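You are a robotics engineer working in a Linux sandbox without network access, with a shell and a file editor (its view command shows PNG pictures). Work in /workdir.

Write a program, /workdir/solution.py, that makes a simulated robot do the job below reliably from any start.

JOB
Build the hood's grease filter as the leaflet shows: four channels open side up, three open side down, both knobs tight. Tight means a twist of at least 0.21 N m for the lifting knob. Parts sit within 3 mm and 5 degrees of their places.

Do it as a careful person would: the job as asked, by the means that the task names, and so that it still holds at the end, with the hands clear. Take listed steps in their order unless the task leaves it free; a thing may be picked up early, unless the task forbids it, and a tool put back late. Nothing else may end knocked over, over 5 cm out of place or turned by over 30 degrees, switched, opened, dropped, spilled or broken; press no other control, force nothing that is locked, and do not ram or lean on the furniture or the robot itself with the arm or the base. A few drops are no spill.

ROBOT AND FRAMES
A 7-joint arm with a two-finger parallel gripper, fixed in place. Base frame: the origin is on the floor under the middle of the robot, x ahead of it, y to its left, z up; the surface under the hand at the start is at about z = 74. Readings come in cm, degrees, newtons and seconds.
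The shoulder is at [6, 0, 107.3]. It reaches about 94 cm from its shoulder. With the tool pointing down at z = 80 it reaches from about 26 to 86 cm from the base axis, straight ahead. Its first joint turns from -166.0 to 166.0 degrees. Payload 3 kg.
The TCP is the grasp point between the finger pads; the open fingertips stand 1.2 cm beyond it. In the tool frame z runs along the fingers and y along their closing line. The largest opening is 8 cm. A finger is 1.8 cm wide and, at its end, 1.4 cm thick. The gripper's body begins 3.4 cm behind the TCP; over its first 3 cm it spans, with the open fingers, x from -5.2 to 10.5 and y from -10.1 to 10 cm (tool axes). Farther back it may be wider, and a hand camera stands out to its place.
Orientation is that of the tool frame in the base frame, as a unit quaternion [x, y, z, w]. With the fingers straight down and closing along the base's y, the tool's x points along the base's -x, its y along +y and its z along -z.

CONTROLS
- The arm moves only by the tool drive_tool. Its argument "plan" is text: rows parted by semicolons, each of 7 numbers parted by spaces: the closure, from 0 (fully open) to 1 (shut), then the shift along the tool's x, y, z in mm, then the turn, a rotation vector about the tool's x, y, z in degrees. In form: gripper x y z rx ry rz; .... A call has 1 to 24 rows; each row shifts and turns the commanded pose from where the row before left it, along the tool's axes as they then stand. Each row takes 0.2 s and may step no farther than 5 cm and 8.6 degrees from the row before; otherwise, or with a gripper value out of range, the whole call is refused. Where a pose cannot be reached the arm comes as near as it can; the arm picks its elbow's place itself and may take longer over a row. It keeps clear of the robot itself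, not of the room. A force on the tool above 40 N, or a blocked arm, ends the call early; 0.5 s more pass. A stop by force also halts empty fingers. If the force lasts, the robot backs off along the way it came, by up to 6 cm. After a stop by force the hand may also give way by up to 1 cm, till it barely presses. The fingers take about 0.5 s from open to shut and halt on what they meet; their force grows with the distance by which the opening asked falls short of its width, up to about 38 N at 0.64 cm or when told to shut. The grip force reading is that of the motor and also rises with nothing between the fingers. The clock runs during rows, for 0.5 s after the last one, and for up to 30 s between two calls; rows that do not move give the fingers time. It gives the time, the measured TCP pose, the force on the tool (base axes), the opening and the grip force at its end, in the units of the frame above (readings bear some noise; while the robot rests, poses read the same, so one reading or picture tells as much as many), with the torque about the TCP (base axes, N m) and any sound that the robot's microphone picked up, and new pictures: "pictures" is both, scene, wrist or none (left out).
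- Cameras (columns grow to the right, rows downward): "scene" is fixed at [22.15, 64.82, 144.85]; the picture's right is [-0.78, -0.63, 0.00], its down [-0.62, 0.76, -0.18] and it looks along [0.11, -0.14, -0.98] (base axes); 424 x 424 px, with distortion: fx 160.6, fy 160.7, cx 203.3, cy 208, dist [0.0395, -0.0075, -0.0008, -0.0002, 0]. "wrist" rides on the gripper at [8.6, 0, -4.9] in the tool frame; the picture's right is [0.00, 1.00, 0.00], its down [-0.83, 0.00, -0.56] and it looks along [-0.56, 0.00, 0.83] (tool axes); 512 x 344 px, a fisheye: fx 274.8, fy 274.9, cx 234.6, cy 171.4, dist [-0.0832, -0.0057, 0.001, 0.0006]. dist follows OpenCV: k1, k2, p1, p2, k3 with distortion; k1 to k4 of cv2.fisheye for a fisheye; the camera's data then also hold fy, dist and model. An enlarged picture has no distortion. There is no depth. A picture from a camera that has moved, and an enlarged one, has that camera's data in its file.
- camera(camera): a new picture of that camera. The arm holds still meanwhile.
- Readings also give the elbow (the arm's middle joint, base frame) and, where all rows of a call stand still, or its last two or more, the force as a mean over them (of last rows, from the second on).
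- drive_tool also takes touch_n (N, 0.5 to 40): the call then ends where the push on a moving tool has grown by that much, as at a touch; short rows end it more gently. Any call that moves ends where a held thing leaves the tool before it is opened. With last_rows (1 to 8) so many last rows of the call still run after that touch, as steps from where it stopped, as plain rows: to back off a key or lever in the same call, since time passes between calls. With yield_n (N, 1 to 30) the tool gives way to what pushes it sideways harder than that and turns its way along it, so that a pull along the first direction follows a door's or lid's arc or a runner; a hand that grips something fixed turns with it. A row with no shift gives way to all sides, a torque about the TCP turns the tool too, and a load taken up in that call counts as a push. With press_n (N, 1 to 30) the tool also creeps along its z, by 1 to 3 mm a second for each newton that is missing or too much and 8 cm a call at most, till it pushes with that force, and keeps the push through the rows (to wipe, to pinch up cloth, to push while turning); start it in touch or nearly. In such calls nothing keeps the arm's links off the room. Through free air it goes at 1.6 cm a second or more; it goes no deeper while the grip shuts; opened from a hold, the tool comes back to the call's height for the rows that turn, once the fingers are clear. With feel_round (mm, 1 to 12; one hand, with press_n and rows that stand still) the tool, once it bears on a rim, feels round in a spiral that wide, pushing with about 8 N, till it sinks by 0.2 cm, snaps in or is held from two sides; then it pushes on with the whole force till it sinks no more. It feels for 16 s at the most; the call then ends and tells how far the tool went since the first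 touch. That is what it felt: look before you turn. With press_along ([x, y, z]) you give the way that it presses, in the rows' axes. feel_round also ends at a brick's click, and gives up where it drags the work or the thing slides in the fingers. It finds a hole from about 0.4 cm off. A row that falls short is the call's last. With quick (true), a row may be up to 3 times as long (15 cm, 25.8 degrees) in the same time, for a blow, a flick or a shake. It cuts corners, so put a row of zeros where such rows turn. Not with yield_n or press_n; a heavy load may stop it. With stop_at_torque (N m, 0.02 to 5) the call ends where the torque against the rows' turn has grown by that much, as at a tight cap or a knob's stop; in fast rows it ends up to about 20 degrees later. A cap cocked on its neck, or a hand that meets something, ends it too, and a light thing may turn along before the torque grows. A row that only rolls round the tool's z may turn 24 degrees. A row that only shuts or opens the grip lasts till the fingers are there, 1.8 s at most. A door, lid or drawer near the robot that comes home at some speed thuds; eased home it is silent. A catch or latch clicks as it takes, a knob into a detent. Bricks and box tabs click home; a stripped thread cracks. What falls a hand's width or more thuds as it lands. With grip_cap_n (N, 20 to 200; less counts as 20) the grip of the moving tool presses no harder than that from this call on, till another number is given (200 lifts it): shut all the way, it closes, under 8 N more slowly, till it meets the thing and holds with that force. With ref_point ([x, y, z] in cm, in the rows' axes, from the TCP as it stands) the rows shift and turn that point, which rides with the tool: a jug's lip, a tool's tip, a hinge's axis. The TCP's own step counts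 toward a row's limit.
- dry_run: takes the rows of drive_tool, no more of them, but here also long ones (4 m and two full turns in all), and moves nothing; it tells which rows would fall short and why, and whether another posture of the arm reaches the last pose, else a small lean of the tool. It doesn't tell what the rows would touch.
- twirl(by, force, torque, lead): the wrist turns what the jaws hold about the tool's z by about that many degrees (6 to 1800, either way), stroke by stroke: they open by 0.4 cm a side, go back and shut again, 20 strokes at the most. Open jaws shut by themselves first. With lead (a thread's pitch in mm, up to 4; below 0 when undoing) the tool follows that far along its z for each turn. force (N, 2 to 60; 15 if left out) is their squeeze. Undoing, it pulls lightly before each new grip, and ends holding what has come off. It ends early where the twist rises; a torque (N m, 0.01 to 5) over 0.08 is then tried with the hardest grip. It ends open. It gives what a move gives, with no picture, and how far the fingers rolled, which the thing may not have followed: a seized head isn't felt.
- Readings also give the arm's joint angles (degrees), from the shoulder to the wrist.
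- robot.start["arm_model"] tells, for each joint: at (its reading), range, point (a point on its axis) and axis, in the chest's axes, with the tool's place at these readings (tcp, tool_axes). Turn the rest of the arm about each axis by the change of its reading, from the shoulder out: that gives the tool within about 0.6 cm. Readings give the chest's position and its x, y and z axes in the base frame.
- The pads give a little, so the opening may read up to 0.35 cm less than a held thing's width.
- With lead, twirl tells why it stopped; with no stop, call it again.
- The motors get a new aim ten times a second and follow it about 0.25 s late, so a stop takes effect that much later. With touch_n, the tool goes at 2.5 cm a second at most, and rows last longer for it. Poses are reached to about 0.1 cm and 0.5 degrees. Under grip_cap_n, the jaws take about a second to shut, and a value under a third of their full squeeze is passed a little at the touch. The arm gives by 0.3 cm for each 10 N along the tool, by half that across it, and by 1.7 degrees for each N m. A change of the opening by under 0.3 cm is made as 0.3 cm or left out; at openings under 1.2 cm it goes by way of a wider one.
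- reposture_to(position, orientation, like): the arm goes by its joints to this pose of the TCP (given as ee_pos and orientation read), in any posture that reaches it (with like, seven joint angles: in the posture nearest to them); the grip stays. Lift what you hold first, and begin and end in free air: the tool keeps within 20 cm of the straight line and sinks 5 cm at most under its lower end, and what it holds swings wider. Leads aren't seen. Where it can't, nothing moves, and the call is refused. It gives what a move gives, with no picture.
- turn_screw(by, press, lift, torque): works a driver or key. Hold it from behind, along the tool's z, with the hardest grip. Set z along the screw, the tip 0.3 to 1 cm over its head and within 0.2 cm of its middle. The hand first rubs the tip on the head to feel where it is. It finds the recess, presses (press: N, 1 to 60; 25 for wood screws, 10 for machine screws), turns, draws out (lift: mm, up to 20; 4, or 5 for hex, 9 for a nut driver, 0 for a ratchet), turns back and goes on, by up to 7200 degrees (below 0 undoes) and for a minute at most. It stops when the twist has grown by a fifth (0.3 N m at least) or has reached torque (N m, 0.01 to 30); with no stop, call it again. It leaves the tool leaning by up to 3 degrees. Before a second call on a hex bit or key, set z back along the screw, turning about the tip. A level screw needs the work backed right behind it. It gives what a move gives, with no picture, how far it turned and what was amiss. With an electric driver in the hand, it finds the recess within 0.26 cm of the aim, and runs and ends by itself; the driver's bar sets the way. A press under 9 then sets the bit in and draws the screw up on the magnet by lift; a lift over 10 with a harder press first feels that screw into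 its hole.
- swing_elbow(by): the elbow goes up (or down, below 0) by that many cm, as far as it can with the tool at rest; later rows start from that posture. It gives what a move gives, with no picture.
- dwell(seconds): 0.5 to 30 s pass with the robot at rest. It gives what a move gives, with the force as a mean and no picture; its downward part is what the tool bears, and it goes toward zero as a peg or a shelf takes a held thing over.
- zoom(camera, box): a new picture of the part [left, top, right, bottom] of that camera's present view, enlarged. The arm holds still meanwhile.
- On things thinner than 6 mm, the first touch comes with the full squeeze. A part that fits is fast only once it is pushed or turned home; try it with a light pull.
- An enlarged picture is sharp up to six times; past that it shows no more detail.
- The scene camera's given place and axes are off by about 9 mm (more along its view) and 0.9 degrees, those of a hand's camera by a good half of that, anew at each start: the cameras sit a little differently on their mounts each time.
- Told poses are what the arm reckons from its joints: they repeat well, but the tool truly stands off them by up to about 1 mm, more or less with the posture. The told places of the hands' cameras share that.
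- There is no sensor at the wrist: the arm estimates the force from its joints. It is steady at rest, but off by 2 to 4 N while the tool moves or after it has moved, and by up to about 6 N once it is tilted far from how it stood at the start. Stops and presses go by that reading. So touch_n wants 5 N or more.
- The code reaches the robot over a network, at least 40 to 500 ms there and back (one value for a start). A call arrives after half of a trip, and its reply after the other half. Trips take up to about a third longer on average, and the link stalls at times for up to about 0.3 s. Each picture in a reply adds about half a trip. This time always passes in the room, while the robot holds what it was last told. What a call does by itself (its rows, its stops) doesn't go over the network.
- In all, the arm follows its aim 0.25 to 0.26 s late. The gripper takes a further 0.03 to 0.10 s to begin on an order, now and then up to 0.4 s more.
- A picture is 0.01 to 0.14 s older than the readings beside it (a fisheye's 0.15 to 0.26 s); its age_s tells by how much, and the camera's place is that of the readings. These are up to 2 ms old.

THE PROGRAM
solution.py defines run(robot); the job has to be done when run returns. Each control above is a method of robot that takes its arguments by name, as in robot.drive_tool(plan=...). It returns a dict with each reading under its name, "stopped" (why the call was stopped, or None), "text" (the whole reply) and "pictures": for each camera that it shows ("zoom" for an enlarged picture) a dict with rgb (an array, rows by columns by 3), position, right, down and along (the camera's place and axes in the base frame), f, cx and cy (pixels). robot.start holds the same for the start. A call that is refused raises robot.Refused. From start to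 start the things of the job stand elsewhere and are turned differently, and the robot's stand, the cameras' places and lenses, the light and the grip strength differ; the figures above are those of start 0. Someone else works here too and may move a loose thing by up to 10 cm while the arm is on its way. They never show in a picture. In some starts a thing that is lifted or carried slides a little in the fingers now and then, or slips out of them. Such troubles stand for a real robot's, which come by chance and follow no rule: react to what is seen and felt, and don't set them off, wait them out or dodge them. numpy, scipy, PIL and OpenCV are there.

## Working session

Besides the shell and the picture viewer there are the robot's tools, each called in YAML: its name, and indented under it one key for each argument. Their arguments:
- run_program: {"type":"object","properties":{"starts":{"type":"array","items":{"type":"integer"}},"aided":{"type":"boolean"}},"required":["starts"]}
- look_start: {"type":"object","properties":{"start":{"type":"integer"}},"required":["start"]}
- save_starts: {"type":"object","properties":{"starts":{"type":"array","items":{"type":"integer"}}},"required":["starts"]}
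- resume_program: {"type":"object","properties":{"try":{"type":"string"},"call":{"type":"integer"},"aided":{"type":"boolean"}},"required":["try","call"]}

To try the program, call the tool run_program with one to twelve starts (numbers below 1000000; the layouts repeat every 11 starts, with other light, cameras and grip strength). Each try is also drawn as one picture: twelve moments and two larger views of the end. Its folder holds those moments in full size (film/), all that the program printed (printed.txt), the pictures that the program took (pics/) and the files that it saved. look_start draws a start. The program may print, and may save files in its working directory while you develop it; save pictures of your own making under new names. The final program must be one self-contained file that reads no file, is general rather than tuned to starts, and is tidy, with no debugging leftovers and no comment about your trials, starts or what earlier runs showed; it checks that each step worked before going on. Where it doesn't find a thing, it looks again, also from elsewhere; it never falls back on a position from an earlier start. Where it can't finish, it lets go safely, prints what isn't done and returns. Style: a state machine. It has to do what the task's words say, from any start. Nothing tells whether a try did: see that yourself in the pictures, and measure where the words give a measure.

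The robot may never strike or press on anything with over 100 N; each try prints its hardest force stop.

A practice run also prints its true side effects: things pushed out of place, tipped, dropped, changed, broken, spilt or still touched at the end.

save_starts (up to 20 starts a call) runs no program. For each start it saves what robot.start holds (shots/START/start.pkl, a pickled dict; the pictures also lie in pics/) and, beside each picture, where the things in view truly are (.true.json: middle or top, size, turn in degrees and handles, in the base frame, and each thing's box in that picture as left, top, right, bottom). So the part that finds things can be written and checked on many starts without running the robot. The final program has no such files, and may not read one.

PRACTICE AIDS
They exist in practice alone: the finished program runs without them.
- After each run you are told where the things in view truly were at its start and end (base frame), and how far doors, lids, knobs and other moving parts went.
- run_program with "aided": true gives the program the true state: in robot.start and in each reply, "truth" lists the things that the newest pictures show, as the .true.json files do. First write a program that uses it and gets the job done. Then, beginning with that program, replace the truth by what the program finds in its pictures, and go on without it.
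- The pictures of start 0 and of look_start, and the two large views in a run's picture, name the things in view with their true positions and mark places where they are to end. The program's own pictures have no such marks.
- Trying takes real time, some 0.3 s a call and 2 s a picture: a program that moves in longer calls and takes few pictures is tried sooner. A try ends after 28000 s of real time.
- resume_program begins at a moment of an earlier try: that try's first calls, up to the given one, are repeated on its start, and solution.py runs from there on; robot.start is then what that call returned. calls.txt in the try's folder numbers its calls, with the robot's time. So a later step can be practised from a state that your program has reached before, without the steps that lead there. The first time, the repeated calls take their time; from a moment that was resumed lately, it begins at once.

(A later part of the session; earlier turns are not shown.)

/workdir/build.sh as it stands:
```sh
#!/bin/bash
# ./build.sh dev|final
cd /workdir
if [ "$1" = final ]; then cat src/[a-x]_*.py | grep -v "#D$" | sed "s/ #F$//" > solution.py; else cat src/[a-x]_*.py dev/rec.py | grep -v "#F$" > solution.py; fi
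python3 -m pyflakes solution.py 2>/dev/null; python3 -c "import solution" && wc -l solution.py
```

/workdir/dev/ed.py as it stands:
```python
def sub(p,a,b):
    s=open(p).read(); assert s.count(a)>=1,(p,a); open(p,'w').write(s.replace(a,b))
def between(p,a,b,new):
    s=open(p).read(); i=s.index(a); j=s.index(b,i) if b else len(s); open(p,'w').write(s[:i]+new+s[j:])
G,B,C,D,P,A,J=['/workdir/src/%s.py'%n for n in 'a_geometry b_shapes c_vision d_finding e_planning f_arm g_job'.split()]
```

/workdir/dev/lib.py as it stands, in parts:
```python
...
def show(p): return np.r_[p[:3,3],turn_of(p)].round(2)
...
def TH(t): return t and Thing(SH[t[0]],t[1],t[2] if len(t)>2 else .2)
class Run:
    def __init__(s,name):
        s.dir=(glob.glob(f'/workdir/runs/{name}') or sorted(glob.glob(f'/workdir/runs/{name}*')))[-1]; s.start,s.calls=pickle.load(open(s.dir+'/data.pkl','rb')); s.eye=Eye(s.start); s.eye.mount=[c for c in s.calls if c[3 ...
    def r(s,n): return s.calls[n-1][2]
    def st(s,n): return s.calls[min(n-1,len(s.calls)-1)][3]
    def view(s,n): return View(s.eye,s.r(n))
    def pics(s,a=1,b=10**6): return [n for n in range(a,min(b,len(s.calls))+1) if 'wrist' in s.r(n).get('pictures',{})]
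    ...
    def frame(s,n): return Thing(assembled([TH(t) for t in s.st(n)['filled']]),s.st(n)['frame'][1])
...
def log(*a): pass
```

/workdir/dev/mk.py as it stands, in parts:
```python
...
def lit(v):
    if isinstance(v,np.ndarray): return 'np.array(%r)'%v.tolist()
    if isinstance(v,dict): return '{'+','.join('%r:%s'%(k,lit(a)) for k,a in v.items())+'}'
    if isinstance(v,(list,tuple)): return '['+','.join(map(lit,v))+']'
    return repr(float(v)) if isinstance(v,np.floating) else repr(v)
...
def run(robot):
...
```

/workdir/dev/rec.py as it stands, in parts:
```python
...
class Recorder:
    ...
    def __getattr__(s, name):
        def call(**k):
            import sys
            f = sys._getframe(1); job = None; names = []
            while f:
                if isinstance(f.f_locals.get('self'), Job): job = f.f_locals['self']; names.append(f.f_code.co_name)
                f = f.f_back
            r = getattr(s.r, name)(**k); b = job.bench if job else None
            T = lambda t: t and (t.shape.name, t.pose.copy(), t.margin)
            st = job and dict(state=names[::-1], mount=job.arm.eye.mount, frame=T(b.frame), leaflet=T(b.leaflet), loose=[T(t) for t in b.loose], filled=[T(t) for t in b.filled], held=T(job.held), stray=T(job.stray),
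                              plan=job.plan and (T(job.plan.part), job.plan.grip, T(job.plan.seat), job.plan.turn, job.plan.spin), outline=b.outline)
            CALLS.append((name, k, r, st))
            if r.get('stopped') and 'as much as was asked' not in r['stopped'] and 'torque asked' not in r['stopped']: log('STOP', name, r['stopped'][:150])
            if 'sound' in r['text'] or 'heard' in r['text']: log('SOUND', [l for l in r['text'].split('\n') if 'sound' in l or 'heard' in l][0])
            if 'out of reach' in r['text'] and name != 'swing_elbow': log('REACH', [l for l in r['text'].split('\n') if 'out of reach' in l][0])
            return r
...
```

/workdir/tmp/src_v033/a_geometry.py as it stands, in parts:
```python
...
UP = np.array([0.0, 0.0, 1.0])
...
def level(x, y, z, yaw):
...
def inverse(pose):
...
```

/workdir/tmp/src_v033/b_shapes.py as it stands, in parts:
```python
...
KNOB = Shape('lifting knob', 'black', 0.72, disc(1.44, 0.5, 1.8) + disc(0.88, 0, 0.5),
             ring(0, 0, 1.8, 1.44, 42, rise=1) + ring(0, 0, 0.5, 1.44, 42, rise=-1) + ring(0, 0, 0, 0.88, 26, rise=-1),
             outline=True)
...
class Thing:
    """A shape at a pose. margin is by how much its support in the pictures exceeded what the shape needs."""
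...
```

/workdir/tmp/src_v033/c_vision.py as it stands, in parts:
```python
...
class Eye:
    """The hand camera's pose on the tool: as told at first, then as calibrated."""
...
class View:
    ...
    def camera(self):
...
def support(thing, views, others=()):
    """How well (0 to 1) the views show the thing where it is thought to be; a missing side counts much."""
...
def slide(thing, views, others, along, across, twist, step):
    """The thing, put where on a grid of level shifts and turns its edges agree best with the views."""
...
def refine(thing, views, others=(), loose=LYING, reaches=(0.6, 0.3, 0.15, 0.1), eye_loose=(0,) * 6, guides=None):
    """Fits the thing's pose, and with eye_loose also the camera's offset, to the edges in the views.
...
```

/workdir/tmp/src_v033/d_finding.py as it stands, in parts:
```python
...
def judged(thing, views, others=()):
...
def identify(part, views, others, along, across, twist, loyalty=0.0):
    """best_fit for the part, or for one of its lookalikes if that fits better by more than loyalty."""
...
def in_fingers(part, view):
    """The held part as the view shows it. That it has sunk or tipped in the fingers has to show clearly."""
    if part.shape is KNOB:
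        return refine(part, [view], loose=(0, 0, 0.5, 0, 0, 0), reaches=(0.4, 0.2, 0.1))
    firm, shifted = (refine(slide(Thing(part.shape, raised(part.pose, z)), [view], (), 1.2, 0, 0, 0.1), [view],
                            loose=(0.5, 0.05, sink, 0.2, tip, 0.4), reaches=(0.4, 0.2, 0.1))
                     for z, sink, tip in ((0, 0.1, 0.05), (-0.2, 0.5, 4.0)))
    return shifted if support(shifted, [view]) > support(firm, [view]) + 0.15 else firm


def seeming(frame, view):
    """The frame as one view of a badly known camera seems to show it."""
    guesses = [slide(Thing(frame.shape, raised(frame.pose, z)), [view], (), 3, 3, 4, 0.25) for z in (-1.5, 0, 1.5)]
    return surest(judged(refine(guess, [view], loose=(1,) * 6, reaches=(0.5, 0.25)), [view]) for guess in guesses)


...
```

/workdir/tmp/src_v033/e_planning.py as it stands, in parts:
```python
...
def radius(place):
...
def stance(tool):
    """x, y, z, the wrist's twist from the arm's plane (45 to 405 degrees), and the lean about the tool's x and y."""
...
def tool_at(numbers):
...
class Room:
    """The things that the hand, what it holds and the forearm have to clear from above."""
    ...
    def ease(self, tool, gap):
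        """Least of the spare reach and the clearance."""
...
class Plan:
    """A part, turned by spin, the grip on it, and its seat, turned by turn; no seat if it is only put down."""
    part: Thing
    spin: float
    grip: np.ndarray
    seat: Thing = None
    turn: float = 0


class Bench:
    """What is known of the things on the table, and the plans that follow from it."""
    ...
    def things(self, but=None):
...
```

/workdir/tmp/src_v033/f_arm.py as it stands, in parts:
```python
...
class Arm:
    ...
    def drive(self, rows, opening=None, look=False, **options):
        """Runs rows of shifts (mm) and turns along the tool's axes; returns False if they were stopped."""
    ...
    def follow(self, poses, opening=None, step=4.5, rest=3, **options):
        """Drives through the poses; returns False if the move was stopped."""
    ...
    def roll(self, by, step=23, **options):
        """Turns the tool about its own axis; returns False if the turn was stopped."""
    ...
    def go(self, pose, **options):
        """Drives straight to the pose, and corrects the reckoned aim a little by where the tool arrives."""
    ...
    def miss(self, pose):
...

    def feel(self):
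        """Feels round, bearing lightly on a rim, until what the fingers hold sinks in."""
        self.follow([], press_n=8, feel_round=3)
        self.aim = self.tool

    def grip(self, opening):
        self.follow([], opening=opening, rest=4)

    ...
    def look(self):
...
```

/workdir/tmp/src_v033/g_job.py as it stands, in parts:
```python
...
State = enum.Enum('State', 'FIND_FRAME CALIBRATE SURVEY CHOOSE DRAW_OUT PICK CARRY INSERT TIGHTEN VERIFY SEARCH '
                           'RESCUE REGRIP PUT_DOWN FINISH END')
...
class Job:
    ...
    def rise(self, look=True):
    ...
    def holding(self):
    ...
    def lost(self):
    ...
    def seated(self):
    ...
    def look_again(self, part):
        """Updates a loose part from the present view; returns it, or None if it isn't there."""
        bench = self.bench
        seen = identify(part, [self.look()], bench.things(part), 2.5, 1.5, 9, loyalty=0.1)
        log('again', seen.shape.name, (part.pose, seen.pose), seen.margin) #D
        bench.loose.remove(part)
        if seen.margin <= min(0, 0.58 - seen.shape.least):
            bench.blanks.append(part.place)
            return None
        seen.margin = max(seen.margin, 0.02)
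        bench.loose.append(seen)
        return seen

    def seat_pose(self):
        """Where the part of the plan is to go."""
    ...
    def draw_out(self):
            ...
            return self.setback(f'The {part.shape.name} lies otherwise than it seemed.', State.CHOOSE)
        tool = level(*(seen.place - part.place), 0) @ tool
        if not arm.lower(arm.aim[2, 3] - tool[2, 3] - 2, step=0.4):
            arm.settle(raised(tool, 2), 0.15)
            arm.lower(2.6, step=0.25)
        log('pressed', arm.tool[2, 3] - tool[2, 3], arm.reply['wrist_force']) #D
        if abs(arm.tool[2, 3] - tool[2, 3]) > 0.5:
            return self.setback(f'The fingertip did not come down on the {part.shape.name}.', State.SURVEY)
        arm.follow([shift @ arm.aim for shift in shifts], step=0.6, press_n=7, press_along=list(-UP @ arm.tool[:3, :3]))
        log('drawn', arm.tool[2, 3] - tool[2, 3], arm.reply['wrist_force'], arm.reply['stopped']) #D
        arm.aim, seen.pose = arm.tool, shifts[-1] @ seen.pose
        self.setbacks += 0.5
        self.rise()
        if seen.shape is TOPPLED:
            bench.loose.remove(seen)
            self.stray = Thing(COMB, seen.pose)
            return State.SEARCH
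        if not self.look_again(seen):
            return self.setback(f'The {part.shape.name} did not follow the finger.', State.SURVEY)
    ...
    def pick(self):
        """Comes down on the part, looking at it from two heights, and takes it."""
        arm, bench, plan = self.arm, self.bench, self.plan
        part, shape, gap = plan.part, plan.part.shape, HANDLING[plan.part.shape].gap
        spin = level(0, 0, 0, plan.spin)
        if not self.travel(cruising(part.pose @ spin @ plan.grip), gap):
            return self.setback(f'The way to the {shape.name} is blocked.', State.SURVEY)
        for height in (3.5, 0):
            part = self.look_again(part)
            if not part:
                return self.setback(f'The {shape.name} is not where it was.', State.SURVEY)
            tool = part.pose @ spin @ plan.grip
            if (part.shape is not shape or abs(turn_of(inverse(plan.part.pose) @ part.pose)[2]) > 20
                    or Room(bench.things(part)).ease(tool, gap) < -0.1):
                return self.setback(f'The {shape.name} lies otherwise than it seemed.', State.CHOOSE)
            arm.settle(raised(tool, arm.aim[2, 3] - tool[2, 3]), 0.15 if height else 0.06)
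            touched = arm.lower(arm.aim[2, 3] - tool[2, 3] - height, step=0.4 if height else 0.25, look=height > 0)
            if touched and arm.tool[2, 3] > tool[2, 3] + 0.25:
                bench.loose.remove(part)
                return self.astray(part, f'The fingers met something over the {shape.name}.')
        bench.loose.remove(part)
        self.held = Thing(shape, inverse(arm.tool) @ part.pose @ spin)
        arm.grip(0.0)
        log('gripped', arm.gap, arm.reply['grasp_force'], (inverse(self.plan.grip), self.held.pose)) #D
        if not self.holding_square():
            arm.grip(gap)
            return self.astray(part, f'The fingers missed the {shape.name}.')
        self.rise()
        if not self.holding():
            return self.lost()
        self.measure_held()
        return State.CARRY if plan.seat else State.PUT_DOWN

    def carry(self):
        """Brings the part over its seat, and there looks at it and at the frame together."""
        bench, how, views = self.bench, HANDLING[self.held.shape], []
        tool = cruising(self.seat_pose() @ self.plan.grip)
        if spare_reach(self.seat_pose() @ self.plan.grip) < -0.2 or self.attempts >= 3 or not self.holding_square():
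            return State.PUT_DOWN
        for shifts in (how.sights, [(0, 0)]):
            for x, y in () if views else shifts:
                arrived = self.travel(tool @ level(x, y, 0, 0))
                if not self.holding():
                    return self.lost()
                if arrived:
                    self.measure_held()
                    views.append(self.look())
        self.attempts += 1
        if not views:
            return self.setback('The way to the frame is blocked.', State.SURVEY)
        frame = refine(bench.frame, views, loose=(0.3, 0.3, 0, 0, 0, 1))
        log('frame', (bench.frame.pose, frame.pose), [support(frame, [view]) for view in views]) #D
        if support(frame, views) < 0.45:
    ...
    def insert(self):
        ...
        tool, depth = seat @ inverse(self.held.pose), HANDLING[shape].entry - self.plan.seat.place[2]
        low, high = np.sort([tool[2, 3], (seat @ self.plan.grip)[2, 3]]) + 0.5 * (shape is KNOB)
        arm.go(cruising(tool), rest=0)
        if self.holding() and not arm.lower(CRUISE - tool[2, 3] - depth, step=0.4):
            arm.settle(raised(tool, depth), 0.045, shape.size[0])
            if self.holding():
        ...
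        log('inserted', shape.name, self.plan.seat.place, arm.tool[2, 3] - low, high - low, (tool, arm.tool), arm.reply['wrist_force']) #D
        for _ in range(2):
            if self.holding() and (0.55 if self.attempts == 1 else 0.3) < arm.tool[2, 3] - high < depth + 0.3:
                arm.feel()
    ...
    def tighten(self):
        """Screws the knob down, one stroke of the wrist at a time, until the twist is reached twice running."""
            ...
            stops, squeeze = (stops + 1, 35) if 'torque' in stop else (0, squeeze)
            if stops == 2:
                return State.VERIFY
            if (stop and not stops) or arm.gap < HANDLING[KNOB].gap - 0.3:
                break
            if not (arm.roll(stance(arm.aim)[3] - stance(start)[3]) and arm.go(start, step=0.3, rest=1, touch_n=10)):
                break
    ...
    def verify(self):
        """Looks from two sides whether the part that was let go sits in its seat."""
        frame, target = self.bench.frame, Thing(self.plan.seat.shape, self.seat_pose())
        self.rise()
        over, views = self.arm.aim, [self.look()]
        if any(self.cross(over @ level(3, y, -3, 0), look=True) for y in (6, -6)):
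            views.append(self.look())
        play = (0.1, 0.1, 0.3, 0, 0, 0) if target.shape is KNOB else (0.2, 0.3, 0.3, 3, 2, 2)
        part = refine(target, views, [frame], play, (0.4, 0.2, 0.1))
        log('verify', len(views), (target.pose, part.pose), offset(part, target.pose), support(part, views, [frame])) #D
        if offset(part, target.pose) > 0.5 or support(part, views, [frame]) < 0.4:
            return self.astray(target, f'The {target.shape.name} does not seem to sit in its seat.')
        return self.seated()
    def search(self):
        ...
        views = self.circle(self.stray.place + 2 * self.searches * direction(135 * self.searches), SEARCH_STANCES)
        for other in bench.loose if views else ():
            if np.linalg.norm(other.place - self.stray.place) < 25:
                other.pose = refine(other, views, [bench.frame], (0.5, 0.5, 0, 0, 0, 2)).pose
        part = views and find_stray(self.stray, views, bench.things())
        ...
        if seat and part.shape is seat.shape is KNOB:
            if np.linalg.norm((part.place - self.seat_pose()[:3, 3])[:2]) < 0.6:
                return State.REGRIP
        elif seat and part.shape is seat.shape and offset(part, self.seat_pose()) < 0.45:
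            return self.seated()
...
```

```bash
cd /workdir && cat > /tmp/e.py <<'E'
exec(open('/workdir/dev/ed.py').read())
between(A,"    def feel(self):","    def grip(",'''    def press(self, **options):
        """Bears lightly on what is in the way and eases off again; with feel_round it feels round meanwhile."""
        if self.follow([], rest=8, press_n=8, **options):
            self.drive([[0, 0, -2, 0, 0, 0], [0] * 6])
        self.aim = self.tool

''')
between(J,"        for _ in range(2):\n            if self.holding() and (0.55","        if not self.holding():\n            return self.lost()\n        if not low",'''        for least, spiral in ((0.3, {}), *[(0.55 if self.attempts == 1 else 0.3, {'feel_round': 3})] * 2):
            if self.holding() and least < arm.tool[2, 3] - high < depth + 0.3:
                arm.press(**spiral)
                log('FELT' if spiral else 'PRESSED', arm.tool[2, 3] - high, (tool, arm.tool)) #D
''')
sub(D,'''    return shifted if support(shifted, [view]) > support(firm, [view]) + 0.15 else firm
''','''    return max(firm, shifted, key=lambda fit: support(fit, [view]) - 0.15 * (fit is shifted)
               - 0.4 * abs((fit.place - part.place) @ part.pose[:3, 0]))
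''')
sub(D,'''def seeming(frame, view):''','''def refit(frame, views, others=()):
    """The frame as close views show it. That it has been pushed aside has to show clearly."""
    still, pushed = (judged(refine(guess, views, others, (0.3, 0.3, 0, 0, 0, 1)), views, others)
                     for guess in (frame, slide(frame, views, others, 2.5, 2.5, 5, 0.2)))
    return pushed if pushed.margin > still.margin + 0.1 else still


def seeming(frame, view):''')
E
python3 /tmp/e.py; cat > /tmp/q.py <<'E'
exec(open('/workdir/dev/lib.py').read())
import multiprocessing as mp
def job(s):
    out=[]
    R=Run('035_start%d'%s)
    for l in open(R.dir+'/log.txt'):
        w=l.split()
        if len(w)>1 and w[1]=='verify':
            n=int(w[0]); P=R.pics(n-4,n)[-int(w[2]):]; views=[R.view(k) for k in P]; st=R.st(n); fr=R.frame(n); p=st['plan']
            seat=TH(p[2]); tg=Thing(seat.shape,fr.pose@seat.pose@level(0,0,0,p[3]))
            t=time.time()
            still, pushed = (judged(refine(guess, views, [tg], (0.3, 0.3, 0, 0, 0, 1)), views, [tg])
                     for guess in (fr, slide(fr, views, [tg], 2.5, 2.5, 5, 0.2)))
            d=lambda f:np.r_[show(inverse(fr.pose)@f.pose)[[0,1,5]],f.margin+.5]
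            out.append((s,n,seat.shape.name[-6:],round(support(fr,views,[tg]),2),d(still),d(pushed),round(time.time()-t,1)))
    return out
with mp.Pool(2) as p: O=sum(p.map(job,range(33,44)),[])
for o in O:
    if np.abs(o[4][:2]).max()>.12 or np.abs(o[5][:2]).max()>.15 or o[4][3]<.6: print(*o)
print(len(O),np.percentile([o[4][3] for o in O],[0,5,50]))
R=Run('035_start37')
for n in (113,203,205):
    for t in R.st(n)['loose']:
        if 'comb' in t[0]:
            t=TH(t); v=R.view(n)
            for al in (2.5,10):
                t0=time.time(); f=identify(t,[v],[R.frame(n)],al,1.5,9,.1); print(n,al,f.shape.name,show(inverse(t.pose)@f.pose),round(f.margin,2),round(time.time()-t0,1))
E
time python3 /tmp/q.py
```

```text
34 364 g knob 0.34 [ 0.2   -0.56   0.23   0.768] [ 0.2   -0.56   0.24   0.768] 0.5
35 212  down) 0.75 [ 0.16  -0.1   -0.53   0.836] [ 0.16  -0.11  -0.55   0.835] 0.4
35 287 d rail 0.83 [-0.01  -0.2    0.16   0.842] [ 0.02  -0.3    0.55   0.857] 0.4
38 262 d rail 0.56 [-0.    -0.08   0.01   0.552] [-0.    -0.07   0.02   0.561] 0.4
39 293 d rail 0.8 [-0.01   0.23   0.3    0.766] [0.    0.18  0.51  0.767] 0.4
40 123 de up) 0.71 [-0.14   0.14   0.73   0.808] [-0.14   0.14   0.74   0.807] 0.4
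40 361 g knob 0.42 [-0.21   0.34   0.1    0.584] [-0.16   0.7   -0.99   0.705] 0.5
43 285 d rail 0.76 [ 0.17  -0.04  -0.24   0.809] [ 0.17  -0.03  -0.31   0.802] 0.4
139 [0.552 0.732 0.839]
113 2.5 spacer comb [ 0.07  0.24  0.    0.    0.   -0.03] 0.31 0.3
113 10 spacer comb [ 0.07  0.24  0.    0.    0.   -0.06] 0.31 0.4
113 2.5 spacer comb [ 1.03 -0.09  0.    0.    0.   -0.03] 0.22 0.4
113 10 spacer comb [ 5.91 -0.09  0.    0.    0.   -0.02] 0.3 0.6
203 2.5 spacer comb [-1.51 -0.15  0.    0.    0.    0.09] 0.27 0.4
203 10 spacer comb [-6.08 -0.16  0.    0.    0.    0.06] 0.32 0.6
205 2.5 spacer comb [-2.9  -0.02  0.    0.    0.    0.21] 0.18 0.5
205 10 spacer comb [-3.99 -0.02  0.    0.    0.    0.21] 0.29 0.6
real	0m38.462s
user	1m4.690s
sys	0m1.334s
```

```bash
cd /workdir && cat > /tmp/e.py <<'E'
exec(open('/workdir/dev/ed.py').read())
between(D,"def refit(","def seeming(",'''def followed(frame, views, others=()):
    """The frame; in a new pose if close views show clearly that it has been pushed aside."""
    pushed = refine(slide(frame, views, others, 2.5, 2.5, 5, 0.2), views, others, (0.3, 0.3, 0, 0, 0, 1))
    return pushed if support(pushed, views, others) > support(frame, views, others) + 0.15 else frame


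''')
sub(J,"frame = refine(bench.frame, views, loose=(0.3, 0.3, 0, 0, 0, 1))","frame = refine(followed(bench.frame, views), views, loose=(0.3, 0.3, 0, 0, 0, 1))")
sub(J,"""        frame, target = self.bench.frame, Thing(self.plan.seat.shape, self.seat_pose())
        self.rise()
""","""        shape = self.plan.seat.shape
        self.rise()
""")
sub(J,"""        play = (0.1, 0.1, 0.3, 0, 0, 0) if target.shape is KNOB else (0.2, 0.3, 0.3, 3, 2, 2)
""","""        old = self.bench.frame #D
        frame = self.bench.frame = followed(self.bench.frame, views, [Thing(shape, self.seat_pose())])
        if old is not frame: log('PUSHED', (old.pose, frame.pose)) #D
        target = Thing(shape, self.seat_pose())
        play = (0.1, 0.1, 0.3, 0, 0, 0) if shape is KNOB else (0.2, 0.3, 0.3, 3, 2, 2)
""")
sub(J,"f'The {target.shape.name} does not seem","f'The {shape.name} does not seem")
sub(J,"""        for other in bench.loose if views else ():
            if np.linalg.norm(other.place - self.stray.place) < 25:
""","""        old = bench.frame #D
        if views and np.linalg.norm(bench.frame.place - self.stray.place) < 20:
            bench.frame = followed(bench.frame, views)
        if old is not bench.frame: log('PUSHED', (old.pose, bench.frame.pose)) #D
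        for other in bench.loose if views else ():
            if np.linalg.norm(other.place - self.stray.place) < 25:
""")
sub(J,"""            if np.linalg.norm((part.place - self.seat_pose()[:3, 3])[:2]) < 0.6:
                return State.REGRIP
""","""            if np.linalg.norm(part.place - self.seat_pose()[:3, 3] - 0.3 * UP) < 1.1:
                return self.seated() if self.plan.tight else State.REGRIP
""")
sub(J,"""            if stops == 2:
                return State.VERIFY
""","""            if stops == 2:
                self.plan.tight = True
                return State.VERIFY
""")
sub(P,"""    turn: float = 0

""","""    turn: float = 0
    tight: bool = False  # whether a knob has reached its twist

""")
sub(J,"seen = identify(part, [self.look()], bench.things(part), 2.5, 1.5, 9, loyalty=0.1)","seen = identify(part, [self.look()], bench.things(part), max(2.5, part.shape.size[0] / 2), 1.5, 9, loyalty=0.1)")
sub(J,"""            part = self.look_again(part)
            if not part:""","""            before, part = part, self.look_again(part)
            if not part:""")
sub(J,"""                    or Room(bench.things(part)).ease(tool, gap) < -0.1):""","""                    or np.linalg.norm(part.place - before.place) > 1 + height
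                    or Room(bench.things(part)).ease(tool, gap) < -0.1):""")
sub(J,"""        arm.follow([shift @ arm.aim for shift in shifts], step=0.6""","""        start = arm.tool
        arm.follow([shift @ arm.aim for shift in shifts], step=0.6""")
sub(J,"arm.aim, seen.pose = arm.tool, shifts[-1] @ seen.pose","arm.aim, seen.pose = arm.tool, level(*(arm.tool - start)[:2, 3], 0, 0) @ seen.pose")
E
python3 /tmp/e.py; cat > /tmp/s.py <<'E'
def tr():
    r=arm.robot.camera(camera='wrist') if 0 else arm.reply
    return [(t['centre'],t['yaw']) for t in r.get('truth',[]) if 'frame' in t['name'] or ('knob' in t['name'] and t['centre'][2]>78)]
arm.press(); log('pressed',arm.tool,arm.reply['wrist_force'],arm.reply['text'].split('\n')[-1])
arm.look(); log(*tr())
old=arm.twirl
def tw(by,sq):
    s=old(by,sq); arm.look(); log('   ',*tr()); return s
arm.twirl=tw
log(job.tighten())
E
python3 dev/mk.py 035_start43 326 /tmp/s.py
```

```text
['run', 'insert'] 11 lifting knob [21.73, 29.41, 82.1]
```

resume_program:
  try: "035_start43"
  call: 326
  aided: true

```text
start 43: the program ran to its end; ended at 1098 s after 77 calls; force stops 1, the hardest at 40 N; side effects: none; picture: runs/036_start43/film.png
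truly, at the start (base frame, cm): 
truly, at the end (base frame, cm): filter frame middle [29.2, 36.8, 77.2], turned 133.0 degrees; baffle channel middle [31.2, 34.5, 75.1], turned 133.0 degrees; baffle channel middle [35.4, 30.2, 75.1], turned -47.0 degrees; baffle channel middle [27.2, 39.0, 75.1], turned 133.0 degrees; baffle channel middle [23.1, 43.4, 75.1], turned -47.0 degrees; baffle channel middle [33.2, 32.4, 77.2], turned -47.0 degrees; baffle channel middle [25.1, 41.2, 77.2], turned -47.0 degrees; baffle channel middle [29.2, 36.8, 77.2], turned 133.0 degrees; spacer comb middle [24.7, 32.7, 76.7], turned -47.0 degrees; end rail middle [36.6, 43.7, 78.6], turned -47.0 degrees; spacer comb middle [33.5, 40.9, 76.7], turned 133.0 degrees; end rail middle [21.8, 29.9, 78.5], turned 133.0 degrees; lifting knob middle [21.3, 29.4, 79.9], turned 64.0 degrees; lifting knob middle [71.8, 12.4, 74.9], turned -108.0 degrees
```

```bash
cd /workdir; cut -c1-200 runs/036_start43/log.txt
```

```text
2 pressed [21.68 29.37 81.68 -140.98 111.17 -0.18] [1.60 -0.50 1.60] stops so far: 1, the hardest at 40 N
3 ([29.5, 36.8, 77.2], 134.0) ([21.7, 29.3, 81.0], -157.0)
4 twirl 130.00 2 None [0.00 -0.02 0.01] [21.70 29.31 81.70] 868.60
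5     ([29.5, 36.8, 77.2], 134.0) ([21.6, 29.3, 80.5], 73.0)
8 twirl 130.00 2 None [-0.12 -0.07 -0.06] [21.64 29.34 80.63] 881.80
9     ([29.5, 36.8, 77.2], 134.0) ([21.6, 29.4, 80.5], -58.0)
12 twirl 130.00 2 None [-0.20 0.04 -0.02] [21.55 29.30 80.68] 893.60
13     ([29.5, 36.8, 77.2], 133.0) ([21.6, 29.4, 80.4], 173.0)
16 twirl 130.00 2 None [-0.11 0.15 0.03] [21.55 29.28 80.72] 905.60
17     ([29.4, 36.8, 77.2], 133.0) ([21.6, 29.4, 80.4], 43.0)
20 twirl 130.00 2 None [-0.18 0.02 -0.09] [21.65 29.26 80.74] 917.50
21     ([29.4, 36.8, 77.2], 133.0) ([21.6, 29.4, 80.4], -87.0)
24 twirl 130.00 2 None [-0.01 0.12 0.03] [21.55 29.31 80.66] 929.70
25     ([29.5, 36.8, 77.2], 133.0) ([21.6, 29.4, 80.3], 144.0)
28 twirl 130.00 2 None [-0.03 0.07 0.08] [21.57 29.32 80.71] 941.60
29     ([29.4, 36.8, 77.2], 133.0) ([21.6, 29.4, 80.3], 13.0)
32 twirl 130.00 2 None [0.08 -0.03 -0.01] [21.60 29.33 80.71] 953.40
33     ([29.5, 36.8, 77.2], 133.0) ([21.6, 29.4, 80.2], -117.0)
36 twirl 130.00 2 None [-0.02 -0.08 0.11] [21.53 29.31 80.78] 965.40
37     ([29.5, 36.8, 77.2], 133.0) ([21.6, 29.4, 80.2], 114.0)
40 twirl 130.00 2 None [-0.25 0.05 -0.04] [21.54 29.34 80.65] 977.40
41     ([29.5, 36.8, 77.2], 133.0) ([21.6, 29.4, 80.2], -16.0)
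44 twirl 130.00 2 None [-0.02 -0.09 0.13] [21.58 29.37 80.71] 990.00
45     ([29.5, 36.8, 77.2], 133.0) ([21.6, 29.4, 80.1], -146.0)
48 twirl 130.00 2 None [-0.06 0.02 -0.03] [21.53 29.35 80.69] 1002.00
49     ([29.5, 36.9, 77.2], 133.0) ([21.6, 29.4, 80.1], 85.0)
52 twirl 130.00 2 None [-0.29 -0.08 -0.01] [21.62 29.29 80.63] 1013.90
53     ([29.4, 36.8, 77.2], 133.0) ([21.6, 29.4, 80.1], -45.0)
56 twirl 130.00 2 None [0.23 -0.02 -0.01] [21.54 29.33 80.72] 1026.10
57     ([29.4, 36.8, 77.2], 133.0) ([21.6, 29.4, 80.0], -176.0)
60 twirl 130.00 2 None [-0.01 -0.01 0.01] [21.58 29.47 80.63] 1038.60
61     ([29.4, 36.9, 77.2], 133.0) ([21.6, 29.5, 80.0], 56.0)
64 twirl 130.00 2 None [0.01 -0.02 -0.07] [21.40 29.17 80.80] 1050.50
65     ([29.3, 36.7, 77.2], 133.0) ([21.5, 29.3, 80.0], -74.0)
68 twirl 130.00 2 None [0.09 0.09 0.01] [21.02 28.80 80.40] 1062.90
69     ([29.1, 36.4, 77.2], 134.0) ([21.3, 29.0, 79.9], 155.0)
72 twirl 86.00 3 the twist at the wrist rose to the torque asked for [-0.06 0.02 0.00] [21.20 29.23 80.50] 1082.70
73     ([29.1, 36.6, 77.2], 133.0) ([21.3, 29.2, 79.9], 60.0)
76 twirl 1.00 2 the twist at the wrist rose to the torque asked for [-0.08 -0.07 -0.02] [21.66 29.30 80.68] 1097.30
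77     ([29.2, 36.8, 77.2], 133.0) ([21.3, 29.4, 79.9], 64.0)
77 State.VERIFY
77 real time 438.62 robot time 1098.20 NoneType: None
```

```bash
cd /workdir && cat > /tmp/q.py <<'E'
exec(open('/workdir/dev/lib.py').read())
R=Run('036_start43')
for n in range(2,len(R.calls)+1):
    c=R.calls[n-1]; r=R.r(n); p=R.r(n-1)
    if c[0]=='twirl': print(n,np.round(np.array(r['ee_pos'])-p['ee_pos'],2),p['joint angles'],r['joint angles'],r['wrist_force'],r.get('mean force'),p['elbow'])
print()
for name in sorted(glob.glob('/workdir/runs/035_*')+glob.glob('/workdir/runs/033_*')):
    R=Run(os.path.basename(name)); rows=[]
    for n in range(2,len(R.calls)+1):
        c=R.calls[n-1]; r=R.r(n); p=R.r(n-1)
        if c[0]=='twirl': rows.append((round(radius(np.array(p['ee_pos']))),np.linalg.norm((np.array(r['ee_pos'])-p['ee_pos'])[:2]),p['joint angles'][2],p['joint angles'][5]))
    A=np.array(rows)
    if len(A):
        for a in np.split(A,np.flatnonzero(np.abs(np.diff(A[:,0]))>2)+1): print(name[-11:],'r',a[0,0],'n',len(a),'drift med %.2f max %.2f'%(np.median(a[:,1]),a[:,1].max()),'j3 %.0f..%.0f'%(a[:,2].min(),a[:,2].max()),'j6 %.0f'%a[:,3].min())
E
python3 /tmp/q.py
```

```text
Traceback (most recent call last):
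  File "/tmp/q.py", line 2, in <module>
    R=Run('036_start43')
  File "<string>", line 24, in __init__
  File "/workdir/src/c_vision.py", line 26, in __init__
    picture = reply['pictures']['wrist']
              ~~~~~~~~~~~~~~~~~^^^^^^^^^
KeyError: 'wrist'
```

```bash
cd /workdir && python3 - <<'E'
s=open('dev/lib.py').read()
s=s.replace("s.eye=Eye(s.start);","s.eye=Eye(s.start if 'wrist' in s.start.get('pictures',{}) else next(c[2] for c in s.calls if 'wrist' in c[2].get('pictures',{})));")
open('dev/lib.py','w').write(s)
E
python3 /tmp/q.py
```

```text
4 [ 0.02 -0.06  0.02] [52.8, 2.0, 8.5, 167.7, -2.5, 9.9, -39.7] [58.5, 1.9, 3.2, 167.8, 0.1, 9.9, 88.5] [0.8, -0.2, 0.8] [1.06, -0.65, 0.95] [10.6, 8.11, 138.59]
8 [-0.03 -0.09 -0.06] [42.6, 4.8, 16.7, 167.0, -9.0, 8.3, -103.7] [52.6, 4.6, 8.0, 167.0, -5.0, 8.6, 23.6] [-0.2, 0.4, 1.8] [-0.24, 0.36, 1.77] [12.12, 8.92, 138.09]
12 [-0.18 -0.06 -0.03] [28.7, 5.3, 28.5, 166.6, -17.3, 9.2, -97.7] [48.6, 4.5, 11.8, 167.1, -5.7, 8.7, 24.1] [0.8, 1.7, 1.6] [0.85, 1.57, 1.58] [13.0, 8.29, 138.09]
16 [-0.18 -0.02  0.  ] [24.6, 5.5, 31.9, 166.8, -18.4, 8.7, -97.3] [46.0, 4.4, 13.8, 167.3, -8.4, 8.2, 26.1] [1.3, 0.1, 1.6] [1.26, 0.52, 0.62] [13.3, 8.1, 138.1]
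20 [ 0.01 -0.06 -0.01] [21.8, 5.6, 34.4, 166.6, -20.5, 9.2, -95.5] [44.0, 4.5, 15.5, 167.3, -8.5, 8.2, 25.9] [0.2, 0.6, 2.2] [-0.2, 0.82, 2.03] [13.41, 8.0, 138.1]
24 [-0.14 -0.12 -0.04] [20.0, 6.0, 35.8, 166.3, -22.4, 9.4, -93.9] [42.0, 4.7, 17.5, 167.1, -8.7, 8.7, 26.4] [0.0, -0.1, 0.5] [-0.09, -0.15, 0.3] [13.7, 7.9, 138.01]
28 [-0.1  -0.04  0.01] [18.2, 6.2, 37.4, 166.2, -22.8, 9.9, -94.2] [40.6, 4.6, 18.7, 167.1, -9.6, 8.8, 26.8] [1.0, 0.7, 0.0] [0.84, 0.71, -0.12] [13.9, 7.89, 138.02]
32 [-0.02 -0.02 -0.04] [17.0, 6.1, 38.5, 166.4, -23.7, 9.4, -93.3] [40.7, 4.7, 18.1, 167.1, -12.5, 8.5, 28.9] [0.5, -1.4, 1.2] [0.43, -1.3, 1.24] [13.82, 7.79, 138.01]
36 [-0.19 -0.11  0.06] [14.6, 6.5, 40.5, 166.1, -23.7, 10.0, -93.4] [38.4, 4.5, 20.9, 167.2, -9.6, 8.8, 27.2] [-0.4, -0.3, 0.3] [-0.42, -0.01, -0.43] [14.1, 7.69, 138.01]
40 [-0.16 -0.04 -0.01] [15.0, 6.7, 39.8, 166.1, -25.8, 9.8, -92.1] [39.3, 4.9, 19.7, 167.0, -11.3, 8.6, 27.9] [1.0, -0.1, 0.8] [0.94, -0.02, 0.75] [14.29, 7.71, 137.99]
44 [-0.03  0.04  0.02] [14.3, 6.6, 40.5, 166.2, -25.7, 9.8, -92.0] [38.4, 4.8, 20.5, 167.0, -11.1, 8.5, 28.1] [0.7, -0.2, 1.0] [0.71, -0.12, 1.05] [14.2, 7.59, 138.0]
48 [-0.16 -0.08 -0.04] [12.8, 6.8, 41.8, 166.0, -26.1, 9.9, -91.8] [38.2, 4.8, 20.6, 167.0, -12.4, 8.6, 28.8] [0.6, 0.1, 1.3] [0.5, 0.28, 1.26] [14.4, 7.51, 137.99]
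52 [-0.05 -0.08 -0.04] [12.9, 6.9, 41.5, 165.9, -27.7, 10.1, -90.3] [37.2, 5.0, 21.5, 167.1, -10.4, 8.5, 27.3] [0.2, 1.5, 1.5] [-0.08, 1.49, 1.39] [14.5, 7.6, 137.9]
56 [-0.13 -0.06 -0.04] [12.3, 6.7, 42.4, 166.0, -26.7, 10.2, -91.4] [36.4, 4.8, 22.3, 167.1, -11.4, 8.5, 28.2] [0.5, -1.1, 0.8] [0.44, -1.12, 0.77] [14.31, 7.49, 138.01]
60 [-0.1   0.03 -0.04] [12.0, 7.2, 42.3, 165.6, -28.6, 10.6, -90.0] [36.1, 5.2, 22.3, 166.6, -13.5, 9.0, 29.7] [0.8, 0.1, 0.4] [0.72, -0.34, -0.03] [14.59, 7.5, 137.91]
64 [-0.29 -0.16  0.09] [10.4, 7.1, 43.8, 165.7, -28.5, 10.7, -90.2] [34.5, 4.3, 24.4, 167.4, -11.1, 8.9, 27.8] [0.6, -0.6, -0.1] [0.62, -0.45, -0.59] [14.59, 7.39, 137.91]
68 [-0.7  -0.58 -0.3 ] [12.3, 6.9, 42.0, 165.9, -27.8, 10.0, -90.4] [36.2, 5.0, 22.4, 168.0, -13.0, 7.7, 29.5] [0.8, -0.5, 1.3] [1.41, -1.11, 2.24] [14.51, 7.5, 137.9]
72 [-0.41 -0.18 -0.17] [9.8, 7.5, 43.8, 165.7, -31.3, 10.3, -87.7] [18.1, 6.6, 37.2, 166.4, -27.1, 9.5, -53.1] [0.8, 1.2, 0.1] [0.94, 1.07, 0.03] [14.9, 7.32, 137.91]
76 [-0.07 -0.08 -0.04] [7.8, 7.5, 45.8, 165.6, -29.9, 10.7, -89.3] [8.1, 7.5, 45.5, 165.8, -29.8, 10.4, -87.9] [0.6, -0.1, -0.2] [0.57, -0.09, -0.03] [14.9, 7.18, 137.89]

/033_start0 r 52.0 n 18 drift med 0.04 max 0.13 j3 5..36 j6 25
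/033_start0 r 59.0 n 18 drift med 0.08 max 0.19 j3 -8..40 j6 31
/033_start1 r 47.0 n 18 drift med 0.05 max 0.12 j3 11..39 j6 21
/033_start1 r 68.0 n 24 drift med 0.06 max 0.39 j3 14..32 j6 43
/033_start2 r 43.0 n 22 drift med 0.05 max 0.13 j3 3..25 j6 16
/033_start2 r 49.0 n 18 drift med 0.05 max 0.14 j3 30..38 j6 25
/033_start3 r 37.0 n 24 drift med 0.07 max 0.17 j3 1..41 j6 11
/033_start6 r 41.0 n 18 drift med 0.05 max 0.17 j3 -18..19 j6 15
/033_start6 r 47.0 n 18 drift med 0.06 max 0.10 j3 24..33 j6 22
/033_start7 r 45.0 n 19 drift med 0.07 max 0.16 j3 -17..38 j6 18
/033_start7 r 56.0 n 20 drift med 0.05 max 0.14 j3 23..41 j6 31
/033_start8 r 42.0 n 18 drift med 0.04 max 0.12 j3 -17..20 j6 15
/033_start8 r 45.0 n 24 drift med 0.08 max 0.49 j3 6..30 j6 18
/033_start9 r 44.0 n 18 drift med 0.07 max 0.17 j3 12..26 j6 18
/033_start9 r 54.0 n 18 drift med 0.21 max 0.30 j3 12..32 j6 27
035_start33 r 52.0 n 18 drift med 0.05 max 0.13 j3 6..36 j6 25
035_start33 r 59.0 n 18 drift med 0.07 max 0.15 j3 18..40 j6 33
035_start34 r 47.0 n 18 drift med 0.06 max 0.14 j3 13..39 j6 20
035_start35 r 43.0 n 18 drift med 0.06 max 0.18 j3 5..25 j6 16
035_start35 r 49.0 n 18 drift med 0.05 max 0.12 j3 29..37 j6 26
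035_start36 r 37.0 n 18 drift med 0.09 max 0.20 j3 29..42 j6 13
035_start36 r 58.0 n 18 drift med 0.04 max 0.19 j3 22..36 j6 33
035_start37 r 45.0 n 18 drift med 0.06 max 0.18 j3 0..35 j6 19
035_start37 r 49.0 n 18 drift med 0.08 max 0.13 j3 20..42 j6 24
035_start38 r 35.0 n 18 drift med 0.04 max 0.09 j3 31..45 j6 12
035_start38 r 56.0 n 18 drift med 0.06 max 0.17 j3 20..38 j6 30
035_start39 r 41.0 n 18 drift med 0.07 max 0.19 j3 -1..19 j6 15
035_start39 r 47.0 n 18 drift med 0.05 max 0.15 j3 26..34 j6 22
035_start40 r 45.0 n 18 drift med 0.05 max 0.29 j3 -1..38 j6 18
035_start41 r 42.0 n 18 drift med 0.06 max 0.13 j3 -4..20 j6 16
035_start41 r 45.0 n 18 drift med 0.10 max 0.21 j3 28..33 j6 21
035_start42 r 44.0 n 18 drift med 0.04 max 0.17 j3 14..26 j6 18
035_start42 r 54.0 n 18 drift med 0.07 max 0.16 j3 31..36 j6 31
035_start43 r 32.0 n 12 drift med 0.28 max 1.95 j3 10..45 j6 8
```

```bash
cd /workdir && cat > /tmp/e.py <<'E'
exec(open('/workdir/dev/ed.py').read())
sub(J,"""            if not (arm.roll(stance(arm.aim)[3] - stance(start)[3])""","""            if np.linalg.norm(drift := (arm.tool - start)[:2, 3]) > 0.35:  # the stroke has pulled the frame along
                log('pull back', drift) #D
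                arm.grip(0.0)
                arm.go(level(*-drift, 0, 0) @ arm.aim, step=0.2)
                arm.grip(4.5)
            if not (arm.roll(stance(arm.aim)[3] - stance(start)[3])""")
sub(J,"""        low, high = np.sort([tool[2, 3], (seat @ self.plan.grip)[2, 3]]) + 0.5 * (shape is KNOB)
""","""        low, high = np.sort([tool[2, 3], (seat @ self.plan.grip)[2, 3]])
        if shape is KNOB:  # it only has to be well onto its stud
            low, high = low + 0.5, tool[2, 3] + 0.85
""")
E
python3 /tmp/e.py; cat > /tmp/s.py <<'E'
def tr():
    return [(t['centre'],t['yaw']) for t in arm.reply.get('truth',[]) if 'frame' in t['name'] or ('knob' in t['name'] and t['centre'][2]>78)]
old=arm.twirl
def tw(by,sq):
    s=old(by,sq); arm.look(); log('   ',*tr()); return s
arm.twirl=tw
job.run(State.TIGHTEN)
E
python3 dev/mk.py 035_start43 327 /tmp/s.py
```

```text
['run', 'tighten'] 11 None [21.0, 28.71, 81.17]
```

resume_program:
  try: "035_start43"
  call: 327
  aided: true

```text
start 43: the program ran to its end; ended at 1678 s after 261 calls; force stops 2, the hardest at 71 N; side effects: none; picture: runs/037_start43/film.png
truly, at the start (base frame, cm): 
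truly, at the end (base frame, cm): filter frame middle [27.3, 35.0, 77.2], turned 128.0 degrees; baffle channel middle [29.1, 32.5, 75.1], turned 129.0 degrees; baffle channel middle [33.0, 27.9, 75.1], turned -52.0 degrees; baffle channel middle [25.5, 37.3, 75.1], turned 128.0 degrees; baffle channel middle [21.8, 42.0, 75.1], turned -52.0 degrees; baffle channel middle [31.0, 30.3, 77.2], turned -51.0 degrees; baffle channel middle [23.6, 39.7, 77.2], turned -52.0 degrees; baffle channel middle [27.4, 35.0, 77.2], turned 128.0 degrees; spacer comb middle [22.6, 31.2, 76.7], turned -52.0 degrees; end rail middle [35.2, 41.3, 78.5], turned -51.0 degrees; spacer comb middle [32.0, 38.7, 76.7], turned 128.0 degrees; end rail middle [19.4, 28.8, 78.5], turned 128.0 degrees; lifting knob middle [18.8, 28.3, 79.9], turned -178.0 degrees; lifting knob middle [35.8, 41.7, 79.9], turned -88.0 degrees
The filter is built and both knobs are tight.
```

```bash
cd /workdir; cut -c1-170 runs/037_start43/log.txt | head -90
```

```text
0 == TIGHTEN 11
1 twirl 130.00 2 None [-0.10 -0.06 0.05] [20.95 28.98 80.83] 876.10
2     ([28.8, 36.2, 77.2], 133.0) ([20.9, 28.8, 80.5], 76.0)
5 twirl 130.00 2 None [-0.07 -0.07 0.03] [20.92 28.69 80.70] 888.80
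6     ([28.8, 36.2, 77.2], 133.0) ([21.0, 28.8, 80.4], -54.0)
9 twirl 130.00 2 None [-0.08 -0.01 0.08] [20.90 28.68 80.71] 900.60
10     ([28.8, 36.2, 77.2], 133.0) ([21.0, 28.8, 80.4], 177.0)
13 twirl 130.00 2 None [-0.04 0.09 0.08] [20.70 28.61 80.69] 912.50
14     ([28.7, 36.2, 77.2], 133.0) ([20.8, 28.8, 80.4], 47.0)
17 twirl 130.00 2 None [-0.15 -0.15 -0.09] [20.59 28.60 80.69] 924.60
18     ([28.7, 36.2, 77.2], 133.0) ([20.8, 28.8, 80.3], -83.0)
18 pull back [-0.43 -0.12]
24 STOP twirl the force on the tool passed its limit at 71 N (the readings are from after the stop); the commanded pose is now the measured one
24 twirl 86.00 2 the force on the tool passed its limit at 71 N (the readings are from after the stop); the commanded pose is now the measured one [-0.25 0.15 -0.06] [20.
25     ([28.4, 35.9, 77.2], 133.0) ([20.6, 28.4, 80.3], -175.0)
26 SETBACK The knob does not get tight.
28 == SEARCH 11
29 untwist [28.20 -31.30 48.00 164.60 34.30 43.00 73.10]
35 PUSHED d[-0.07 -1.36 0.00 0.00 0.00 -0.33]
35 stray  knob0.07  knob-0.39  knob-0.39  knob-0.42  knob-0.48
35 found lifting knob [20.51 28.40 79.41 0.14 -0.25 -0.74] [0.02 -10.92 5.41 0.23 -0.18 46.17] 0.07 5
35 == REGRIP 11
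35 untwist [94.80 -18.10 -35.60 158.80 -17.60 37.20 -167.30]
44 == TIGHTEN 11
45 twirl 130.00 2 None [0.04 -0.02 0.09] [20.53 28.50 81.11] 1001.20
46     ([28.4, 35.8, 77.2], 133.0) ([20.5, 28.4, 80.3], 56.0)
49 twirl 130.00 2 None [-0.15 0.16 0.00] [20.55 28.41 80.73] 1013.60
50     ([28.4, 35.8, 77.2], 133.0) ([20.5, 28.4, 80.2], -75.0)
53 twirl 130.00 2 None [0.08 0.00 -0.01] [20.57 28.48 80.63] 1026.00
54     ([28.4, 35.9, 77.2], 133.0) ([20.5, 28.5, 80.2], 155.0)
57 twirl 130.00 2 None [-0.07 0.02 0.01] [20.60 28.43 80.71] 1038.30
58     ([28.4, 35.8, 77.2], 133.0) ([20.5, 28.4, 80.1], 27.0)
61 twirl 130.00 2 None [0.07 -0.17 0.02] [20.63 28.53 80.69] 1050.20
62     ([28.4, 35.8, 77.2], 133.0) ([20.5, 28.4, 80.1], -104.0)
65 twirl 130.00 2 None [-0.10 0.07 0.02] [20.55 28.42 80.67] 1062.50
66     ([28.4, 35.8, 77.2], 133.0) ([20.5, 28.4, 80.1], 126.0)
69 twirl 130.00 2 None [0.01 -0.09 -0.08] [20.50 28.49 80.66] 1074.90
70     ([28.4, 35.8, 77.2], 133.0) ([20.5, 28.4, 80.0], -4.0)
73 twirl 130.00 2 None [0.05 -0.08 0.02] [20.50 28.30 80.48] 1086.90
74     ([28.2, 35.7, 77.2], 133.0) ([20.4, 28.2, 80.0], -133.0)
77 twirl 130.00 2 None [-0.08 -0.18 0.03] [20.36 28.23 80.64] 1098.80
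78     ([28.2, 35.6, 77.2], 133.0) ([20.4, 28.2, 80.0], 96.0)
81 twirl 130.00 2 None [0.17 -0.08 -0.03] [20.08 27.96 80.35] 1111.00
82     ([28.1, 35.4, 77.2], 134.0) ([20.2, 28.0, 79.9], -32.0)
82 pull back [-0.38 -0.45]
88 twirl 130.00 2 None [-0.16 0.01 -0.06] [19.88 28.26 80.70] 1128.40
89     ([27.9, 35.6, 77.2], 132.0) ([19.9, 28.3, 79.9], -156.0)
89 pull back [-0.58 -0.16]
95 STOP twirl the force on the tool passed its limit at 40 N (the readings are from after the stop); the commanded pose is now the measured one
95 twirl 64.00 2 the force on the tool passed its limit at 40 N (the readings are from after the stop); the commanded pose is now the measured one [0.22 0.08 -0.02] [18.8
96     ([27.3, 34.9, 77.2], 128.0) ([18.8, 28.2, 79.9], -176.0)
97 SETBACK The knob does not get tight.
99 == SEARCH 11
99 untwist [28.00 -9.20 44.80 171.50 23.50 16.40 -41.60]
105 PUSHED d[-0.07 -1.48 0.00 0.00 0.00 -4.97]
105 stray  knob-0.34  knob-0.37  knob-0.39  knob-0.41  knob-0.41
105 SETBACK The lifting knob is not in sight.
105 == SURVEY 11
110 untwist [18.00 -14.80 35.70 138.50 10.80 54.10 -8.40]
115 parts 0.91  knob[71.8 12.4]0.20 e up)[ 73.4 -47.4]0.01
115 == CHOOSE 11
115 == SEARCH 11
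121 stray  knob-0.41  knob-0.43  knob-0.44  knob-0.46  knob-0.48
121 SETBACK The lifting knob is not in sight.
121 == SURVEY 11
121 untwist [99.90 -19.30 -37.00 159.70 -19.00 37.20 -166.50]
131 untwist [55.00 -44.20 39.00 156.90 29.40 63.40 -24.00]
134 parts 0.84  knob[72.  12.3]0.18  rail[36.3 46.3]0.14 e up)[-19.7  64.5]0.01
134 == CHOOSE 11
134 == SEARCH 11
135 untwist [87.50 -18.50 -38.10 158.40 -18.60 38.00 -83.40]
139 stray  knob-0.12  knob-0.39  knob-0.40  knob-0.44  knob-0.47
139 SETBACK The lifting knob is not in sight.
139 == SURVEY 11
146 parts 0.83  knob[71.9 12.3]0.19 e up)[36.6 45.8]0.10 e up)[-19.6  64.7]0.02
146 == CHOOSE 11
146 == SEARCH 11
153 stray  knob0.07  knob-0.37  knob-0.40  knob-0.41  knob-0.42
153 found lifting knob [18.77 28.20 79.04 0.54 -0.79 1.20] [-0.01 -10.89 5.04 0.86 -0.49 53.08] 0.07 6
153 == REGRIP 11
157 == TIGHTEN 11
158 twirl 1.00 2 the twist at the wrist rose to the torque asked for [-0.07 -0.09 -0.06] [18.81 28.20 80.76] 1372.50
159     ([27.3, 34.9, 77.2], 128.0) ([18.8, 28.2, 79.9], -177.0)
162 twirl 1.00 2 the twist at the wrist rose to the torque asked for [-0.12 -0.06 0.02] [18.79 28.22 80.68] 1387.30
163     ([27.3, 34.9, 77.2], 128.0) ([18.8, 28.2, 79.9], -179.0)
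163 == VERIFY 11
166 REACH out of reach, approached as far as the arm can: row 3 (row 3: the arm would meet the robot's body; short by 2.0 cm and 0.0 degrees)
166 verify 2 d[0.06 0.04 0.08 0.00 0.00 0.00] 0.11 0.88
166 == CHOOSE 12
166 == PICK 12
```

```bash
cd /workdir && cat > /tmp/s.py <<'E'
arm.grip(4.5)
p=arm.tool[:3,3].copy(); p[2]=80.7
for place in (p, p+[-.5,-.4,0]):
    start=tool_at(np.r_[place,330,0,0])
    arm.roll(stance(arm.aim)[3]-330); arm.go(start)
    for rep in range(2):
        r=arm.robot.dry_run(plan='; '.join(['0.44 0 0 0 0 0 10']*24)); log('DRY',r['text'].replace('\n',' | ')[:700])
        for k in range(12):
            g=arm.aim@level(0,0,0,20); arm.roll(20); log(stance(arm.tool)[3],arm.miss(g)[0],arm.reply['joint angles'],arm.reply['wrist_force'],arm.reply['time_s'])
        arm.roll(stance(arm.aim)[3]-330); arm.go(start)
E
sed -i "s/return 'np.array(%r)'%v.tolist()/return 'np.array(%r)'%v.tolist()/" dev/mk.py; python3 - <<'E'
s=open('/workdir/dev/rec.py').read()
s=s.replace("if 'out of reach' in r['text'] and name != 'swing_elbow'","if 'out of reach' in r['text'] and name == 'drive_tool'")
open('/workdir/dev/rec.py','w').write(s)
E
python3 dev/mk.py 035_start43 327 /tmp/s.py
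```

```text
['run', 'tighten'] 11 None [21.0, 28.71, 81.17]
```

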